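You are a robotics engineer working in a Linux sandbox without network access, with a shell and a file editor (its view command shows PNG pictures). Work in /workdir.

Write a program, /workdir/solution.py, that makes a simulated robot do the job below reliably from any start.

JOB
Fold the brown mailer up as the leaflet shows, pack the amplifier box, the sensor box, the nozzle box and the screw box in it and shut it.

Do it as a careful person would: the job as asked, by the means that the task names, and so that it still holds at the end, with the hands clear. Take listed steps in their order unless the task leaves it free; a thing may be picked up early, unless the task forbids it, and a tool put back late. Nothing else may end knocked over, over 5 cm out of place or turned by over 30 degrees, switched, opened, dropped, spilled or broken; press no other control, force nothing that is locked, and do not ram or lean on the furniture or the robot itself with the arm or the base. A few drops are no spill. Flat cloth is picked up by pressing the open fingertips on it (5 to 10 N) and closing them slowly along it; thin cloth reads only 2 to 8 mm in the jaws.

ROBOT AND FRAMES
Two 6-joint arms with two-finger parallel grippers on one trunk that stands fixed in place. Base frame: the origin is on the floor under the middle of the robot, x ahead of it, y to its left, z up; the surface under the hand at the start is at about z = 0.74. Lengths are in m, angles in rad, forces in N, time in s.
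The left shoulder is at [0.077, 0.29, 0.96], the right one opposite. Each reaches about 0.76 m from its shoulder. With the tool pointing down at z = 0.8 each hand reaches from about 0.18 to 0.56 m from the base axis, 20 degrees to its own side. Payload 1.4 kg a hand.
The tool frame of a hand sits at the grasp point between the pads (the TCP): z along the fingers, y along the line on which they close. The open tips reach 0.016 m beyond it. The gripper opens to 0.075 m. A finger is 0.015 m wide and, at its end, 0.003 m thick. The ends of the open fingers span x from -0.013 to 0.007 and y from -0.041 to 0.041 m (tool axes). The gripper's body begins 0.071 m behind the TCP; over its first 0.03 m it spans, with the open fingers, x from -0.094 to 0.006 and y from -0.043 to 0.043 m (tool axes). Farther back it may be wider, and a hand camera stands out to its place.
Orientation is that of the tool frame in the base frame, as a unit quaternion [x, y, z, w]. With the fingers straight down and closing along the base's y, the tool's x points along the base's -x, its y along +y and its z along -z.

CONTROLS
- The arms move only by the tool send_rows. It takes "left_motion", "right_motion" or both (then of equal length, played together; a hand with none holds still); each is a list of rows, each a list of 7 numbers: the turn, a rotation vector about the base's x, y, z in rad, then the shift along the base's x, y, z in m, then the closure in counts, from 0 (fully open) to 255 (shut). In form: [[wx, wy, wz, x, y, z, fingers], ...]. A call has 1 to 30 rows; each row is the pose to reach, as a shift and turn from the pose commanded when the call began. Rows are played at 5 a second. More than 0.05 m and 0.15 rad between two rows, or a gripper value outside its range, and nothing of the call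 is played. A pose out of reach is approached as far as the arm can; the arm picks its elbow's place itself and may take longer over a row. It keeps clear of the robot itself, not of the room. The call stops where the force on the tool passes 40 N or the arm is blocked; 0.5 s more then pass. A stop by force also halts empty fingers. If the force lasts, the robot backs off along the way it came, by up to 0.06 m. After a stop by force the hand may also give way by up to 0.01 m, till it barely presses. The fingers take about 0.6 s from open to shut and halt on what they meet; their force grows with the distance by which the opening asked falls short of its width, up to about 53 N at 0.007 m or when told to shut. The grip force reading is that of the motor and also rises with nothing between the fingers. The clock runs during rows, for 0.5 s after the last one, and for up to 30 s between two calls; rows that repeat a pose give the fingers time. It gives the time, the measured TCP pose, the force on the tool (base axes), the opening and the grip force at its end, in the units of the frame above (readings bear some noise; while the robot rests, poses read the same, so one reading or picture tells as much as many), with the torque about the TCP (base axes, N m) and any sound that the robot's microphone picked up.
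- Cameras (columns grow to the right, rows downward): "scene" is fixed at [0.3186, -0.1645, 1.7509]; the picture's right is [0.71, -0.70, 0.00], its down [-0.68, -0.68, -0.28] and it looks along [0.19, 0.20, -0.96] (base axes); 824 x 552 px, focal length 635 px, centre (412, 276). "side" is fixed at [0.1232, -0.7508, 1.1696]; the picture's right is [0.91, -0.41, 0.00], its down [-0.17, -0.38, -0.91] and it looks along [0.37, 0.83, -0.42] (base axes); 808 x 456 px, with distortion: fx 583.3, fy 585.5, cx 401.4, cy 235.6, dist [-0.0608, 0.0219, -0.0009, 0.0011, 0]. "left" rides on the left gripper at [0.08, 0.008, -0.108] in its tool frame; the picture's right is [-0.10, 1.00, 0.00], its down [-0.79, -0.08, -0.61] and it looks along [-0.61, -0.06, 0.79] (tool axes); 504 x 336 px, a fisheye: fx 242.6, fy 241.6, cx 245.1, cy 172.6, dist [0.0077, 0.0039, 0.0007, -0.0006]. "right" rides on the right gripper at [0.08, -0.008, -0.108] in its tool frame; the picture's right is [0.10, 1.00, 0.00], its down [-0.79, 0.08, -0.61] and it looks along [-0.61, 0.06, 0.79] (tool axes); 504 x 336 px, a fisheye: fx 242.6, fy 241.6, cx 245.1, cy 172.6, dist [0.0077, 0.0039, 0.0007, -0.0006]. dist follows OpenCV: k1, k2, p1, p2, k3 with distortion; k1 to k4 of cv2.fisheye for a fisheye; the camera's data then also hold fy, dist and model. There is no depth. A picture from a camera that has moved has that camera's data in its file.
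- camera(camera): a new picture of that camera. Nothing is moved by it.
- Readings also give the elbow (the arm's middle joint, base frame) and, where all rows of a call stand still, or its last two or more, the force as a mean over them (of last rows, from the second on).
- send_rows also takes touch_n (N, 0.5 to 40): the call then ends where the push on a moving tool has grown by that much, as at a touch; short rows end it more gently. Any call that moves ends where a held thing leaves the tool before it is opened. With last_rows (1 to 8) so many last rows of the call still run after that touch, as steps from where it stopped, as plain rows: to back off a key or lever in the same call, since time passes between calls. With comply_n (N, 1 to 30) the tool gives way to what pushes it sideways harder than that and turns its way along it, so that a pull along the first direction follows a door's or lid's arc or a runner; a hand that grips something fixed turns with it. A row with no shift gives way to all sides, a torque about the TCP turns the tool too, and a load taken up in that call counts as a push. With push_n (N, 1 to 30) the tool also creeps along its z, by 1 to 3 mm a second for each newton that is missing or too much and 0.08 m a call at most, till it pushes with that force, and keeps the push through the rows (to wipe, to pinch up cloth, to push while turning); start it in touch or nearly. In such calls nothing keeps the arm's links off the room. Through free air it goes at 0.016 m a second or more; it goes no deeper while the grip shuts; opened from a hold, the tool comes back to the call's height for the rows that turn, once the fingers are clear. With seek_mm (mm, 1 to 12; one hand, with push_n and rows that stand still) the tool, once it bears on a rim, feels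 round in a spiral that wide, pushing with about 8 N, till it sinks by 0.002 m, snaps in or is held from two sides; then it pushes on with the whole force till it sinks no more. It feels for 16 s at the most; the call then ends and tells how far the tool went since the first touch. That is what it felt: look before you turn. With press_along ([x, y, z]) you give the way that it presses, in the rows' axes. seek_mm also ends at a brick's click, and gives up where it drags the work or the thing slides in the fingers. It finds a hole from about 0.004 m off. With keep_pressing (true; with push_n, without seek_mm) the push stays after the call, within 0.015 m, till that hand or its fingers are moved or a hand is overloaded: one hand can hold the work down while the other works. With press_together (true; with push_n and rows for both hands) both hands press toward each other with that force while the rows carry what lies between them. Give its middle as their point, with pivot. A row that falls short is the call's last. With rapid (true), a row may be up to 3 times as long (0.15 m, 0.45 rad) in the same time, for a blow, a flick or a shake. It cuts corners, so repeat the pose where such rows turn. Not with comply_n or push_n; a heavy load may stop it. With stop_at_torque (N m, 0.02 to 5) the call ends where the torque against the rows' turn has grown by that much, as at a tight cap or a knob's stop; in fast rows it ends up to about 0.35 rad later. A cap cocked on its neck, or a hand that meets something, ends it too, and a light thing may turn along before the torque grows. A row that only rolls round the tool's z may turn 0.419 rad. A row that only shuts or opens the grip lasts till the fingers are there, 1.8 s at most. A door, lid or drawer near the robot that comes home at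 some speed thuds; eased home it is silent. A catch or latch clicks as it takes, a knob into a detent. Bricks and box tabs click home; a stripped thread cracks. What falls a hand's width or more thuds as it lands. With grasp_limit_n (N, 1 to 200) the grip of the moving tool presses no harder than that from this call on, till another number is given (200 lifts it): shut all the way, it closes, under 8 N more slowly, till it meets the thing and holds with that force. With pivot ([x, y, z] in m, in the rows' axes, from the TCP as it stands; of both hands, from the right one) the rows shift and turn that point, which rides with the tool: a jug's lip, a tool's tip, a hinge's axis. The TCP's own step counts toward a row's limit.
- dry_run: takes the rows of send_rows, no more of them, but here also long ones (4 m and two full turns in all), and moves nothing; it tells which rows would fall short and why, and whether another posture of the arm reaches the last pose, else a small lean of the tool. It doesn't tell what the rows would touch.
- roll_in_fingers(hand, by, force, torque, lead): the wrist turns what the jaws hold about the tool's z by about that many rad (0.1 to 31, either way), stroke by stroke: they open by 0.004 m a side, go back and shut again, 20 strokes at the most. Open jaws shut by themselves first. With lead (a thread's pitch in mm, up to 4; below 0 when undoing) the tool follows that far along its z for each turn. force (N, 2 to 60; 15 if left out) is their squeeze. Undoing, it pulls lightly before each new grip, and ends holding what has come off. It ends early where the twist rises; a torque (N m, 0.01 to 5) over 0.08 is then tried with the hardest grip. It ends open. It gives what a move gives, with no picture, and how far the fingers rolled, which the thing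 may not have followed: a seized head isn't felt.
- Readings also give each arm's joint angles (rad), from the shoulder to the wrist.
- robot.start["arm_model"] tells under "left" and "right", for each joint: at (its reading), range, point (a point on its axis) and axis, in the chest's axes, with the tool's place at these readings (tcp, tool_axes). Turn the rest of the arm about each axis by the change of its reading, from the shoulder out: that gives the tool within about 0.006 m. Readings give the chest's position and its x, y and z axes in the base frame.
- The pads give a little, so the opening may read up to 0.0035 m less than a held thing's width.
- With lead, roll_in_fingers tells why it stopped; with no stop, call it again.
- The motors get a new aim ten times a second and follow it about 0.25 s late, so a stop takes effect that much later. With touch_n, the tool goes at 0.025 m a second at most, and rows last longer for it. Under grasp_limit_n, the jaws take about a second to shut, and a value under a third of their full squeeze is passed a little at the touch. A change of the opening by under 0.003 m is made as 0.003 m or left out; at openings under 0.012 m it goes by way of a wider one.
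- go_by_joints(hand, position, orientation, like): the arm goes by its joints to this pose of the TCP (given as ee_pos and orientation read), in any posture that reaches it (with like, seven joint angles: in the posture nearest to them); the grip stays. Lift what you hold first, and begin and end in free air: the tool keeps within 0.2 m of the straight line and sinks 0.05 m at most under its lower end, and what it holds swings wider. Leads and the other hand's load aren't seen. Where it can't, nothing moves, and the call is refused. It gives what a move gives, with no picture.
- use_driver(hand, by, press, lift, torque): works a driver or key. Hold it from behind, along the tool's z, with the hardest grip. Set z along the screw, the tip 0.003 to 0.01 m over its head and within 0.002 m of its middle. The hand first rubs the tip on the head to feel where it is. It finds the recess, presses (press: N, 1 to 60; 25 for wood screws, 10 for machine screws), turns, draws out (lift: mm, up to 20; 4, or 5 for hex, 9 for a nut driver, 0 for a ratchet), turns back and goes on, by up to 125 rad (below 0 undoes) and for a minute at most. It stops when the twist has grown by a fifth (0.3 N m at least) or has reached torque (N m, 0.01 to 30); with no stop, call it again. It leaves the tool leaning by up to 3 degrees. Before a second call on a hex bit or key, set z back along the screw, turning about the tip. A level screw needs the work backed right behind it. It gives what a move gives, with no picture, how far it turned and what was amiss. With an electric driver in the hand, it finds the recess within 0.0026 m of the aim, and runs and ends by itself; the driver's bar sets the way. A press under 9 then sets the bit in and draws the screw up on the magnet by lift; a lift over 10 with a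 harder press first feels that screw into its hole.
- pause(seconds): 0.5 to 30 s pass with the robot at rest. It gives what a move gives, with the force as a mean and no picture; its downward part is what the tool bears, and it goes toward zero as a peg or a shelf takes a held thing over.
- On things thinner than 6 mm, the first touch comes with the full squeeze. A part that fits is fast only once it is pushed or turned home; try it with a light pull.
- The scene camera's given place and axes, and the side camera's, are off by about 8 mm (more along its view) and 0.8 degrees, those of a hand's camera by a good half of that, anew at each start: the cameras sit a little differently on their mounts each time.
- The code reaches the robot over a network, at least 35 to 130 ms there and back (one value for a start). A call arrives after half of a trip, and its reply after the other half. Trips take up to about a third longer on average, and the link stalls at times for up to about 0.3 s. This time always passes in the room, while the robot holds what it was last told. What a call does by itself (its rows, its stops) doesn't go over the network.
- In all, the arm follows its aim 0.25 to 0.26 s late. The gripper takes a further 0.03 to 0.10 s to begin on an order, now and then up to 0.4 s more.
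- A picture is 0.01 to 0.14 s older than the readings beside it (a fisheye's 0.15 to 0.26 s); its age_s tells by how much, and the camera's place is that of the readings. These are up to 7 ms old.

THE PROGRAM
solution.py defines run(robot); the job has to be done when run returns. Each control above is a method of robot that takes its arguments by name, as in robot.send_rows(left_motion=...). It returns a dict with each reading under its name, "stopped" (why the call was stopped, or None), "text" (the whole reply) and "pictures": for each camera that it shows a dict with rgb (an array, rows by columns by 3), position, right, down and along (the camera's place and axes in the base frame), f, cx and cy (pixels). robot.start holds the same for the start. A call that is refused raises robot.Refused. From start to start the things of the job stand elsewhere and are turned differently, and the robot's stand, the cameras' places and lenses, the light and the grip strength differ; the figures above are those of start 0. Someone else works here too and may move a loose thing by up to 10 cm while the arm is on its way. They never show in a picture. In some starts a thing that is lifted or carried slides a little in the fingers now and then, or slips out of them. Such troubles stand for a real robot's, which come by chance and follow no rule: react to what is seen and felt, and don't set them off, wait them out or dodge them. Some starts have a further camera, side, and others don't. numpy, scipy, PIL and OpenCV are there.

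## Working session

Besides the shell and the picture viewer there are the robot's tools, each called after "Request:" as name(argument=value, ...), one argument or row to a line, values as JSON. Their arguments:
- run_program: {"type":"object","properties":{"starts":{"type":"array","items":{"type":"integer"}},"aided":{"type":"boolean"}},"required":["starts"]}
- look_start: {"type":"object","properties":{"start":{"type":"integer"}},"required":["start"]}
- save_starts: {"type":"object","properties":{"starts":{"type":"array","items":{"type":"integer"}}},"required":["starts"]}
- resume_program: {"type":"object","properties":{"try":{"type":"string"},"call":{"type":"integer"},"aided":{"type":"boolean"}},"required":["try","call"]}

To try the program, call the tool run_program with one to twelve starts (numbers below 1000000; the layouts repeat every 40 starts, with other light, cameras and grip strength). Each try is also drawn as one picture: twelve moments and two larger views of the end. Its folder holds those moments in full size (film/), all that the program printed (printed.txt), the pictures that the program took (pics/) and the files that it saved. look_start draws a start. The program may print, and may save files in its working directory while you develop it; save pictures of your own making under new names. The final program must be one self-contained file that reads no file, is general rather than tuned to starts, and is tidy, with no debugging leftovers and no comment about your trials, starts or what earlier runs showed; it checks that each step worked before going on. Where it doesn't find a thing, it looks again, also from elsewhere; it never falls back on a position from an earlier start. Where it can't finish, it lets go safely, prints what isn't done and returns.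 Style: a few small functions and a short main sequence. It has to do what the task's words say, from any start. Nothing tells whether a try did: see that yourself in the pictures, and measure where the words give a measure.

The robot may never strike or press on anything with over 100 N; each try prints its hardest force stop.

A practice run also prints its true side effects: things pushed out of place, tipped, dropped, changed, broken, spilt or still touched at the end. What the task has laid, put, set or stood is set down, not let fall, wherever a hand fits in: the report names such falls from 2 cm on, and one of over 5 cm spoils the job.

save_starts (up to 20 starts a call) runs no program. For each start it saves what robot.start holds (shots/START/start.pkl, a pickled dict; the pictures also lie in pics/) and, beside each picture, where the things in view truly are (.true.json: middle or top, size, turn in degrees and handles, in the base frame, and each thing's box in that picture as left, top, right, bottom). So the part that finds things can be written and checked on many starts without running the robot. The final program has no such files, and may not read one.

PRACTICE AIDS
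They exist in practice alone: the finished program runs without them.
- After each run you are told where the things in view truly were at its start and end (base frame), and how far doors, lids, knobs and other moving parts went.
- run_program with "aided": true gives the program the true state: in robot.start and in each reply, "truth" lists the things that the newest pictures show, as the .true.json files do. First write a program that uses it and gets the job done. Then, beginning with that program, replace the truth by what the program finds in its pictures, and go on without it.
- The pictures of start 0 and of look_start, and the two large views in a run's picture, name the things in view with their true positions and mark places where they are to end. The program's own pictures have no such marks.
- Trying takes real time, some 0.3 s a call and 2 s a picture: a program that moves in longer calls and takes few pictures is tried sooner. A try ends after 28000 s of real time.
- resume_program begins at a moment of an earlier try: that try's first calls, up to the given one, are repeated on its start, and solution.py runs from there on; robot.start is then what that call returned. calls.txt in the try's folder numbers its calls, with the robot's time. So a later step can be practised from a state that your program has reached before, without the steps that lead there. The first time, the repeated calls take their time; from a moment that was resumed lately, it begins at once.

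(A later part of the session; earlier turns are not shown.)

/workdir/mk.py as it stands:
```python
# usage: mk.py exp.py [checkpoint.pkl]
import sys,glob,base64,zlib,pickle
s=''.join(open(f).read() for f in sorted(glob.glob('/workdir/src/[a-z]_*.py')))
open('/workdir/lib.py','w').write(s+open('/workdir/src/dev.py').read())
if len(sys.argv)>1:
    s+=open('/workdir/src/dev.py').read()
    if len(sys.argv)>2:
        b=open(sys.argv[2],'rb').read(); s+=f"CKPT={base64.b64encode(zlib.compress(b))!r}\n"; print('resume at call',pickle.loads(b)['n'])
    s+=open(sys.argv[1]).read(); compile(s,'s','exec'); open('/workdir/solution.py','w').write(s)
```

```bash
cd /workdir; ls
```

```text
cal0.py
exp.py
geo.py
lib.py
log8.pkl
mk.py
mont.py
pics
planviews.py
runs
shots
side.py
sim.py
solution.py
src
start0
t.py
v
```

```bash
cd /workdir; wc -l src/*.py side.py exp.py sim.py mk.py; cat src/a_math.py src/b_arm.py
```

```text
   96 src/a_math.py
  182 src/b_arm.py
  137 src/c_vision.py
  124 src/d_calib.py
   62 src/dev.py
   57 src/e_model.py
  101 src/g_fold.py
   35 side.py
   64 exp.py
   82 sim.py
    9 mk.py
  949 total
"""Fold a roll-end mailer with two arms, pack four small boxes in it and shut it.

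Poses are 4x4 matrices. A hand's pose is that of the point between its fingertips.
The mailer's frame lies under the middle of its floor: u toward the lid, v to the left, z up.
"""
import cv2
import numpy as np
from scipy.ndimage import map_coordinates
from scipy.optimize import least_squares
from scipy.spatial.transform import Rotation

TABLE = 0.74
CARD = 0.003
TIP = 0.016
MM = 0.001
OPEN, SHUT = 0.075, 0.0
SIDES = {"left": 1, "right": -1}


class Failed(Exception):
    """A step could not be done."""


# ---------------------------------------------------------------- geometry

def unit(v):
    return np.asarray(v, float) / np.linalg.norm(v)


def turn(w):
    return cv2.Rodrigues(np.asarray(w, float))[0]


def turn_of(R):
    return Rotation.from_matrix(R).as_rotvec()


def pose(R=np.eye(3), p=(0, 0, 0)):
    T = np.eye(4)
    T[:3, :3], T[:3, 3] = R, p
    return T


def inverse(T):
    return pose(T[:3, :3].T, -T[:3, :3].T @ T[:3, 3])


def apply(T, points):
    return np.asarray(points, float) @ T[:3, :3].T + T[:3, 3]


def shifted(T, by):
    return pose(T[:3, :3], T[:3, 3] + by)


def flat(x, y, yaw):
    """The pose of a thing that lies on the table."""
    return pose(turn([0, 0, yaw]), [x, y, TABLE])


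def yaw_of(T):
    return np.arctan2(T[1, 0], T[0, 0])


def wrap(angle, period=2 * np.pi):
    return (angle + period / 2) % period - period / 2


def about(point, axis, angle):
    R = turn(unit(axis) * angle)
    return pose(R, point - R @ np.asarray(point, float))


def between(A, B, t):
    R = turn(t * turn_of(B[:3, :3] @ A[:3, :3].T)) @ A[:3, :3]
    return pose(R, A[:3, 3] + t * (B[:3, 3] - A[:3, 3]))


def gap(A, B):
    """Distance and angle between two poses."""
    return np.linalg.norm(B[:3, 3] - A[:3, 3]), np.linalg.norm(turn_of(B[:3, :3] @ A[:3, :3].T))


def square(R):
    u, _, v = np.linalg.svd(np.asarray(R, float))
    return u @ v


def attitude(yaw=0, lean=0, toward=0):
    """Fingers down with the camera on the robot's side, turned by yaw, then leant so that
    they point toward the given bearing. All in degrees."""
    yaw, lean, toward = np.radians([yaw, lean, toward])
    down = np.diag([-1.0, 1, -1])
    return turn(lean * np.array([np.sin(toward), -np.cos(toward), 0])) @ turn([0, 0, yaw]) @ down


# ---------------------------------------------------------------- arms

JOINTS = [0, 1, 3, 4, 5, 6]
STIFFNESS = np.array([78.0, 75, 65, 11, 11, 10])
SLACK = np.zeros(3)
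TO_TIP = pose(p=[0, 0, TIP])


class Arm:
    """One arm: its kinematics, what is known of its errors, and what it was last told."""

    def __init__(self, name, start):
        model, chest = start["arm_model"][name], np.array(start["chest position"])
        self.name, self.side = name, SIDES[name]
        self.home = np.array(model["at"])[JOINTS]
        self.limits = np.array(model["range"])[JOINTS]
        self.points = np.array(model["point"])[JOINTS] + chest
        self.axes = np.array([unit(model["axis"][j]) for j in JOINTS])
        self.tool = pose(square(np.transpose(model["tool_axes"])), model["tcp"] + chest) @ TO_TIP
        self.offset, self.base = np.zeros(6), np.zeros(3)
        self.friction = np.radians([0.2, 0.78, 0.45, 0.4, 0.45, 0.35])
        self.lead, self.lens = np.zeros(6), None
        self.read(start)
        self.opening = self.width
        self.rebase()

    def read(self, reply):
        n = self.name
        self.reading = pose(Rotation.from_quat(reply[n + "_orientation"]).as_matrix(),
                            reply[n + "_ee_pos"]) @ TO_TIP
        self.joints = np.array(reply[n + "_joint angles"])[JOINTS]
        self.width = reply[n + "_gripper_width"]
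        self.force = np.array(reply.get(n + "_mean force", reply[n + "_force"]))

    def rebase(self):
        """Take the place where the arm is for the one it was told to go to."""
        self.aim, self.lead, self.push = self.reading, np.zeros(6), SLACK
        self.goal_joints = self.joints + self.offset
        self.goal = self.true_pose()

    def chain(self, q):
        """The tips' pose, and each joint's axis and a point on it."""
        R, t, axes, points = np.eye(3), np.zeros(3), [], []
        for axis, point, angle in zip(self.axes, self.points, q - self.home):
            axes.append(R @ axis)
            points.append(R @ point + t)
            r = turn(axis * angle)
            t, R = t + R @ (point - r @ point), R @ r
        return pose(R, t) @ self.tool, np.array(axes), np.array(points)

    def forward(self, q):
        return shifted(self.chain(q)[0], self.base)

    def true_pose(self):
        return self.forward(self.joints + self.offset)

    def solve(self, T, q=None, margin=0.02):
        """Joint angles for a true pose, and by how much they miss it."""
        q = self.goal_joints if q is None else q
        low, high = (self.limits + self.offset[:, None] + [margin, -margin]).T
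        for _ in range(40):
            now, axes, points = self.chain(q)
            error = np.r_[T[:3, 3] - self.base - now[:3, 3],
                          0.1 * turn_of(T[:3, :3] @ now[:3, :3].T)]
            if np.linalg.norm(error) < 5e-5:
                break
            J = np.r_[np.cross(axes, now[:3, 3] - points).T, 0.1 * axes.T]
            for _ in range(2):
                step = J.T @ np.linalg.solve(J @ J.T + 2e-5 * np.eye(6), error)
                J = J * ~(((q <= low) & (step < 0)) | ((q >= high) & (step > 0)))
            new = np.clip(q + step * min(1, 0.4 / (np.abs(step).max() + 1e-9)), low, high)
            if np.abs(new - q).max() < 1e-4:
                break
            q = new
        return q, np.linalg.norm(error)

    def order(self, q, push=SLACK):
        """The pose to command so that the soft joints come to q and the tips push as asked."""
        self.lead = np.clip(self.lead + 3 * (q - self.goal_joints), -self.friction, self.friction)
        self.goal_joints, self.push = q, push
        tips, axes, points = self.chain(q)
        told = q - self.offset + self.lead + np.cross(axes, tips[:3, 3] - points) @ push / STIFFNESS
        return self.chain(np.clip(told, *(self.limits + [0.004, -0.004]).T))[0]


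def row_between(start, T, opening):
    shift = (T @ inverse(TO_TIP))[:3, 3] - (start @ inverse(TO_TIP))[:3, 3]
    counts = np.clip(255 * (1 - opening / OPEN), 0, 255)
    return [*map(float, turn_of(T[:3, :3] @ start[:3, :3].T)), *map(float, shift), float(counts)]


class Hands:
    """Moves both arms along paths of true poses."""

    def __init__(self, robot):
        self.robot = robot
        self.left, self.right = (Arm(name, robot.start) for name in SIDES)
        self.both = self.left, self.right
        self.heard = ""

    def other(self, arm):
        return self.right if arm is self.left else self.left

    def take(self, reply):
        for arm in self.both:
            arm.read(reply)
        self.heard += reply["text"]
        return reply

    def picture(self, name):
        return self.robot.camera(camera=name)["pictures"][name]

    def jump(self, arm, T):
        """Go to a pose by the joints; this also makes the commanded pose known."""
        q, _ = arm.solve(T)
        aim = arm.order(q)
        tcp = aim @ inverse(TO_TIP)
        like = np.insert(q - arm.offset, 2, 0)
        reply = self.take(self.robot.go_by_joints(
            hand=arm.name, position=tcp[:3, 3].tolist(), like=like.tolist(),
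            orientation=Rotation.from_matrix(tcp[:3, :3]).as_quat().tolist()))
        arm.aim, arm.goal = aim, T
        return reply

    def move(self, paths, speed=0.12, spin=0.55, **options):
        """paths maps arms to lists of waypoints. A waypoint is a pose, an opening, a push, or a
        tuple of such; what it leaves out stays. The arms pass their waypoints together.
        Returns why they were stopped, if they were."""
        steps = {arm: [] for arm in paths}
        last = {arm: (arm.goal, arm.opening, arm.push) for arm in paths}
        for i in range(max(map(len, paths.values()))):
            ahead, count = {}, 1
            for arm, path in paths.items():
                ahead[arm] = waypoint(path[i], last[arm]) if i < len(path) else last[arm]
                (A, a, f), (B, b, g) = last[arm], ahead[arm]
                distance, angle = gap(A, B)
                count = max(count, 5 * distance / speed, 5 * angle / spin, abs(b - a) / 0.02,
                            np.linalg.norm(g - f) / 4)
            count = int(np.ceil(count - 1e-6))
            for arm in paths:
                (A, a, f), (B, b, g) = last[arm], ahead[arm]
                steps[arm] += [(between(A, B, t), a + (b - a) * t, f + (g - f) * t)
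                               for t in np.arange(1, count + 1) / count]
            last = ahead
        return self.play(steps, **options)

    def play(self, steps, **options):
        rows = {arm: [] for arm in steps}
        previous = {arm: (arm.aim, arm.opening) for arm in steps}
        for i in range(len(next(iter(steps.values())))):
            now = {}
            for arm in steps:
                arm.goal, opening, push = steps[arm][i]
                now[arm] = arm.order(arm.solve(arm.goal)[0], push), opening
            parts = max(int(np.ceil(max(d / 0.042, a / 0.14, 1e-6)))
                        for d, a in (gap(previous[arm][0], now[arm][0]) for arm in steps))
            for arm in steps:
                rows[arm] += [(between(previous[arm][0], now[arm][0], k / parts), now[arm][1])
                              for k in range(1, parts + 1)]
            previous = now
        for first in range(0, len(next(iter(rows.values()))), 30):
            batch = {arm: rows[arm][first:first + 30] for arm in rows}
            reply = self.take(self.robot.send_rows(**options, **{
                arm.name + "_motion": [row_between(arm.aim, *row) for row in batch[arm]]
                for arm in batch}))
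            for arm in batch:
                arm.aim, arm.opening = batch[arm][-1]
            short = [arm for arm in batch if arm.name + " hand out of reach" in reply["text"]]
            for arm in batch if reply["stopped"] else short:
                arm.rebase()
            if reply["stopped"] or short:
                return reply["stopped"] or "out of reach"
        return None


def waypoint(item, last):
    state = list(last)
    for part in item if isinstance(item, tuple) else (item,):
        state[(1, 2, 0)[np.ndim(part)]] = part
    return tuple(state)
```

```bash
cd /workdir; cat src/c_vision.py src/d_calib.py src/e_model.py
```

```text
# ---------------------------------------------------------------- cameras

class View:
    """A picture with its camera's lens and pose."""

    def __init__(self, data, T=None):
        self.data, self.rgb = data, data["rgb"]
        self.given = pose(square(np.c_[data["right"], data["down"], data["along"]]), data["position"])
        self.T = self.given if T is None else T
        colour = self.rgb.astype(np.float32) + 8
        self.grey = cv2.GaussianBlur(colour.mean(2), (0, 0), 0.6)
        self.brown = cv2.GaussianBlur((colour[..., 0] - colour[..., 2]) / colour.sum(2), (0, 0), 0.7)

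    def project(self, points, T=None):
        x, y, z = np.moveaxis(apply(inverse(self.T if T is None else T), points), -1, 0)
        d = self.data
        if d.get("model") == "fisheye":
            r = np.hypot(x, y) + 1e-12
            angle = np.arctan2(r, z)
            scale = angle * np.polyval(np.r_[d["dist"][::-1], 1], angle ** 2) / r
            a, b = x * scale, y * scale
        else:
            a, b = x / np.maximum(z, 0.01), y / np.maximum(z, 0.01)
            if "dist" in d:
                k1, k2, p1, p2, k3 = d["dist"]
                r2 = np.minimum(a * a + b * b, 2)
                scale = np.polyval([k3, k2, k1, 1], r2)
                a, b = (a * scale + 2 * p1 * a * b + p2 * (r2 + 2 * a * a),
                        b * scale + p1 * (r2 + 2 * b * b) + 2 * p2 * a * b)
        return np.stack([d["cx"] + d["f"] * a, d["cy"] + d.get("fy", d["f"]) * b], -1)

    def inside(self, pixels, border=3):
        height, width = self.grey.shape
        return ((pixels > border) & (pixels < [width - border, height - border])).all(-1)

    def sample(self, image, pixels):
        return map_coordinates(image, [pixels[..., 1] - 0.5, pixels[..., 0] - 0.5], order=1, mode="nearest")

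    def plan(self, image, xs, ys, z=TABLE):
        """The picture as seen from straight above, on a level plane: rows are x, columns y."""
        x, y = np.meshgrid(xs, ys, indexing="ij")
        pixels = (self.project(np.stack([x, y, np.full_like(x, z)], -1)) - 0.5).astype(np.float32)
        return cv2.remap(image, pixels[..., 0], pixels[..., 1], cv2.INTER_LINEAR)


def nudge(T, x):
    return pose(turn(x[:3]) @ T[:3, :3], T[:3, 3] + x[3:])


# ---------------------------------------------------------------- the flat blank

HALF_OUTLINE = MM * np.array([
    (-101.5, 0), (-104, 6.5), (-111.7, 9.5), (-111.7, 90), (-110, 90), (-108, 116), (-94, 140.5),
    (-61, 140.5), (-57, 136), (-57, 91.5), (-55.3, 91.5), (-55.3, 152.5), (-51.5, 153),
    (-48.8, 214.5), (-37, 214.5), (-37, 217.5), (-21, 217.5), (-21, 214.5), (21, 214.5),
    (21, 217.5), (37, 217.5), (37, 214.5), (48.8, 214.5), (51.5, 153), (55.3, 152.5),
    (55.3, 91.5), (57, 91.5), (57, 136), (61, 140.5), (94, 140.5), (108, 116), (110, 90),
    (112, 90), (112, 83), (114.5, 83), (117, 94), (122, 104), (131, 114), (143, 123), (159, 132),
    (194, 132), (209.5, 84.5), (217, 83), (217, 78.5), (250, 78.5), (263.5, 73), (270, 58), (270, 0)])
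OUTLINE = np.r_[HALF_OUTLINE, HALF_OUTLINE[-2:0:-1] * [1, -1]]


def within(polygon, point):
    """How far a point lies inside a polygon; below zero outside."""
    return cv2.pointPolygonTest(np.float32(polygon / MM), tuple(map(float, point / MM)), True) * MM


def rim_points(polygon, step=0.004):
    """Points along a polygon's longer sides, with their outward normals."""
    found = []
    for a, b in zip(polygon, np.roll(polygon, -1, 0)):
        length, along = np.linalg.norm(b - a), unit(b - a)
        normal = np.array([-along[1], along[0]])
        if length > 0.012:
            found += [np.r_[a + along * t, normal] for t in np.arange(0.003, length - 0.002, step)]
    found = np.array([f for f in found if within(polygon, f[:2] + 0.006 * f[2:]) < -0.003])
    return found[:, :2], found[:, 2:]


RIM, RIM_NORMALS = rim_points(OUTLINE)


def rim_hits(view, camera, reach):
    """Where brown ends near the blank's outline, for a camera pose in the blank's frame."""
    facing = ((camera[:2, 3] - RIM) * RIM_NORMALS).sum(1) > 0
    points = np.c_[RIM, np.where(facing, 0.0005, CARD)]
    pixels = view.project(points, camera)
    out = np.c_[RIM_NORMALS, np.zeros(len(RIM))] * MM
    along = view.project(points + np.cross(out, [0, 0, 1]), camera) - pixels
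    normals = along[:, ::-1] * [1, -1] / np.linalg.norm(along, axis=1)[:, None]
    normals *= np.sign((normals * (view.project(points + out, camera) - pixels)).sum(1))[:, None]
    offsets = np.arange(-reach - 2, reach + 2.01, 0.25)
    line = pixels[:, None] + normals[:, None] * offsets[None, :, None]
    brown, grey = view.sample(view.brown, line), view.sample(view.grey, line)
    fall = (brown[:, :-16] - brown[:, 16:] > 0.07) & (grey[:, 16:] > 0.6 * grey[:, :-16])
    slope = (brown[:, 5:-11] - brown[:, 11:-5]) * fall
    good = (slope.max(1) > 0) & view.inside(pixels)
    hits = pixels + normals * offsets[slope.argmax(1) + 8][:, None]
    return points[good], hits[good], normals[good]


def fit_outline(view, camera, place, size, reaches):
    """Fit the numbers x so that the outline, seen from place(camera, x), lies on the picture's.
    Returns the camera's pose in the blank's frame and how many points agree."""
    for reach in reaches:
        points, hits, normals = rim_hits(view, camera, reach)
        if len(points) < 30:
            return camera, 0
        fit = least_squares(lambda x: ((view.project(points, place(camera, x)) - hits) * normals).sum(1),
                            np.zeros(size), loss="cauchy", f_scale=max(0.5, reach / 5), x_scale="jac")
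        camera = place(camera, fit.x)
    return camera, int((np.abs(fit.fun) < 1).sum())


def slide(camera, x):
    return pose(turn([0, 0, x[2]]), [x[0], x[1], 0]) @ camera


def find_blank(view):
    """The flat blank's pose in a picture from above, or None."""
    cell, half = 0.004, 72
    xs, ys = np.arange(-0.15, 1.0, cell), np.arange(-0.7, 0.7, cell)
    bright = view.grey > 0.45 * np.median(view.grey[view.grey > np.percentile(view.grey, 50)])
    brown = view.plan(np.clip((view.brown - 0.09) / 0.05, -1, 1).astype(np.float32) * bright, xs, ys)
    best = -np.inf, None
    for yaw in np.radians(np.arange(0, 360, 4)):
        shape = np.zeros((2 * half + 1,) * 2, np.float32)
        corners = OUTLINE @ turn([0, 0, yaw])[:2, :2].T / cell + half
        cv2.fillPoly(shape, [np.int32(np.round(corners[:, ::-1]))], 1)
        shape = 2 * shape - cv2.dilate(shape, np.ones((13, 13)))
        _, score, _, (j, i) = cv2.minMaxLoc(cv2.matchTemplate(brown, shape, cv2.TM_CCORR))
        if score > best[0]:
            best = score, flat(xs[i + half], ys[j + half], yaw)
    camera, agree = fit_outline(view, inverse(best[1]) @ view.T, slide, 3, (10, 6, 4))
    return view.T @ inverse(camera) if agree > 60 else None


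# ---------------------------------------------------------------- calibration

APEX = np.array([0.0045, 0.0025, 0.0])
LOOKS = [(0, 0, 0, 30, 40), (50, 35, -60, 0, 90), (-40, 30, -120, 20, 100), (-75, 45, -90, -10, 60),
         (-30, 40, -20, -30, -20), (40, 25, 30, -20, -40), (85, 15, -90, 10, -10), (0, 40, -70, 50, -30),
         (-55, 10, 60, -10, 110), (20, 20, 150, 0, 130)]


def rest_pose(arm):
    return pose(attitude(), [0.24, 0.44 * arm.side, 0.95])


def park(hands, *arms):
    """Lift the hands and take them aside, out of the cameras' way."""
    arms = arms or hands.both
    hands.move({arm: [shifted(arm.goal, [0, 0, max(0.0, 0.92 - arm.goal[2, 3])]), rest_pose(arm)]
                for arm in arms}, speed=0.2)


def find_apex(views, guess):
    """The pixel of a fingertip's point, which stays dark in all of a hand's pictures."""
    grey = np.median([v.grey for v in views], 0)
    column, row = np.int32(guess)
    patch = cv2.resize(grey[row - 16:row + 20, column - 16:column + 16], None, fx=8, fy=8,
                       interpolation=cv2.INTER_CUBIC)
    dark = patch < (np.percentile(patch, 4) + np.percentile(patch, 70)) / 2
    _, labels, stats, _ = cv2.connectedComponentsWithStats(np.uint8(dark))
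    rows, columns = np.nonzero(labels == 1 + stats[1:, cv2.CC_STAT_AREA].argmax())
    top = rows < rows.min() + 12
    return np.array([column - 16 + (columns[top].mean() + 0.5) / 8, row - 16 + rows.min() / 8])


def fit_lens(views, nominal):
    """The hand camera's true pose on the hand, from where it sees the open fingertips."""
    tips = np.array([APEX * [1, s, 1] + [0, s * OPEN / 2, 0] for s in (-1, 1)])
    seen = np.array([find_apex(views, p) for p in views[0].project(tips, nominal)])
    fit = least_squares(lambda x: np.r_[(views[0].project(tips, nudge(nominal, x)) - seen).ravel() / 0.3,
                                        x[:3] / 0.004, x[3:] / 0.003], np.zeros(6))
    return nudge(nominal, fit.x)


def look_poses(arm, blank):
    """Varied poses from which the hand's camera sees the blank."""
    for yaw, lean, toward, dx, dy in LOOKS:
        place = [min(blank[0, 3], 0.44) + dx * MM, blank[1, 3] + dy * MM * arm.side, TABLE + 0.09]
        for back in np.arange(0, 0.13, 0.02):
            T = pose(attitude(yaw * arm.side, lean, toward * arm.side),
                     place + back * np.array([-0.5, arm.side, 0]))
            if arm.solve(T, arm.home, margin=0.08)[1] < MM:
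                yield T
                break


def survey(hands, arm, blank):
    """Look at the blank from many postures. Returns the joints and camera pose for each."""
    views, shots, lags = [], [], []
    friction, arm.friction = arm.friction, np.zeros(6)
    for T in look_poses(arm, blank):
        before = arm.goal_joints
        try:
            hands.jump(arm, T)
        except hands.robot.Refused:
            arm.goal_joints = before
            continue
        view = View(hands.picture(arm.name))
        views.append(view)
        lags.append(arm.goal_joints - arm.offset - arm.joints)
        nominal = inverse(arm.reading) @ view.given
        guess = inverse(blank) @ view.given
        if shots:
            guess = inverse(blank) @ drift @ view.given
        camera, agree = fit_outline(view, guess, slide, 3, (30, 18))
        camera, agree = fit_outline(view, camera, nudge, 6, (14, 8, 4, 3, 2))
        if agree > 90:
            shots.append((arm.joints, camera))
            drift = blank @ camera @ inverse(view.given)
    if len(shots) < 4:
        raise Failed(f"the {arm.name} camera did not see the blank often enough")
    arm.friction = 0.9 * (friction + 2 * np.median(np.abs(lags), 0)) / 3
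    arm.lens = fit_lens(views, nominal)
    return shots


def fit_arms(arms, shots, blank):
    """Fit both arms' joint offsets and the blank's pose to the surveys."""
    def residuals(x):
        place = flat(*x[:3])
        out = [(x[:3] - start) / [0.02, 0.02, 0.05]]
        for arm, e in zip(arms, x[3:].reshape(2, -1)):
            out += [e[:6] / 0.025, e[6:9] / 0.002, e[9:12] / 0.005, e[12:] / 0.0007]
            for joints, camera in shots[arm]:
                seen = place @ camera @ inverse(arm.lens) @ pose(turn(e[9:12]), e[12:])
                told = shifted(arm.chain(joints + e[:6])[0], e[6:9])
                out += [(seen[:3, 3] - told[:3, 3]) / 0.0011, turn_of(seen[:3, :3] @ told[:3, :3].T) / 0.006]
        return np.concatenate(out)

    start = np.r_[blank[:2, 3], yaw_of(blank)]
    x = least_squares(residuals, np.r_[start, np.zeros(30)], loss="soft_l1", f_scale=1.5).x
    for arm, e in zip(arms, x[3:].reshape(2, -1)):
        arm.goal_joints = arm.goal_joints - arm.offset + e[:6]
        arm.offset, arm.base = e[:6], e[6:9]
        arm.lens = inverse(pose(turn(e[9:12]), e[12:])) @ arm.lens
        arm.goal = arm.forward(arm.goal_joints)
    return flat(*x[:3])


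def calibrate(hands):
    """Use the blank as a target to correct the arms and the scene camera.
    Returns the blank's pose and the scene camera's."""
    for arm in hands.both:
        hands.jump(arm, rest_pose(arm))
    scene = View(hands.picture("scene"))
    blank = find_blank(scene)
    if blank is None:
        raise Failed("the blank was not found")
    shots = {}
    for arm in hands.both:
        shots[arm] = survey(hands, arm, blank)
        hands.jump(arm, rest_pose(arm))
    true_blank = fit_arms(hands.both, shots, blank)
    camera, _ = fit_outline(scene, inverse(blank) @ scene.T, nudge, 6, (4, 3, 2))
    return true_blank, true_blank @ camera


# ---------------------------------------------------------------- the mailer's panels

def mirrored(half):
    return half + [(u, -v) for u, v in reversed(half)]


def panel_table():
    """Each panel's parent, a point of its crease, its outward direction and its outline, in mm."""
    panels = {
        "floor": (None, (0, 0), (1, 0), mirrored([(-54, 93.2), (54, 93.2)])),
        "front": ("floor", (-54, 0), (-1, 0), mirrored([(-101.5, 0.1), (-104, 6.5), (-111.7, 9.5), (-111.7, 90), (-54, 90)])),
        "back": ("floor", (54, 0), (1, 0), mirrored([(54, 90), (112, 90)])),
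        "lid": ("back", (112, 0), (1, 0), mirrored([(112, 82), (217, 82)])),
        "flap": ("lid", (217, 0), (1, 0), mirrored([(217, 78.5), (250, 78.5), (263.5, 73), (270, 58)]))}
    ear = [(57, 90), (57, 136), (61, 140.5), (94, 140.5), (108, 116), (110, 90)]
    for name, parent, crease, outline in (
            ("front ear", "front", 90, [(-u, v) for u, v in ear]),
            ("back ear", "back", 90, ear),
            ("wing", "lid", 82, [(114.5, 82), (117, 94), (122, 104), (131, 114), (143, 123), (159, 132),
                                 (194, 132), (209.5, 84.5), (209.5, 82)]),
            ("outer", "floor", 93.2, [(-55.3, 93.2), (-55.3, 151.3), (55.3, 151.3), (55.3, 93.2)]),
            ("top", "outer", 151.3, [(-51.5, 151.3), (-51.5, 158.1), (51.5, 158.1), (51.5, 151.3)]),
            ("inner", "top", 158.1, [(-51.3, 158.1), (-48.8, 214.5), (48.8, 214.5), (51.3, 158.1)])):
        for side in (1, -1):
            panels[name, side] = (parent if parent in panels else (parent, side), (0, side * crease), (0, side),
                                  [(u, side * v) for u, v in outline])
    return panels


PANELS = panel_table()


class Mailer:
    """Where the mailer lies and how far each crease is bent, in degrees."""

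    def __init__(self, place, angles=None):
        self.place, self.angles = place, {name: 0.0 for name in PANELS} | (angles or {})

    def bent(self, angles):
        return Mailer(self.place, self.angles | angles)

    def frame(self, name):
        """What takes a panel's points from where they lie in the flat blank to where they are."""
        parent, point, (du, dv), _ = PANELS[name]
        if parent is None:
            return self.place
        return self.frame(parent) @ about(np.r_[point, 1.5] * MM, [dv, -du, 0], np.radians(self.angles[name]))

    def point(self, name, u, v, z=0):
        return apply(self.frame(name), MM * np.array([u, v, z]))

    def outward(self, name):
        return self.frame(name)[:3, :2] @ PANELS[name][2]

    def normal(self, name):
        """The way a panel moves as it is folded."""
        return self.frame(name)[:3, 2]
```

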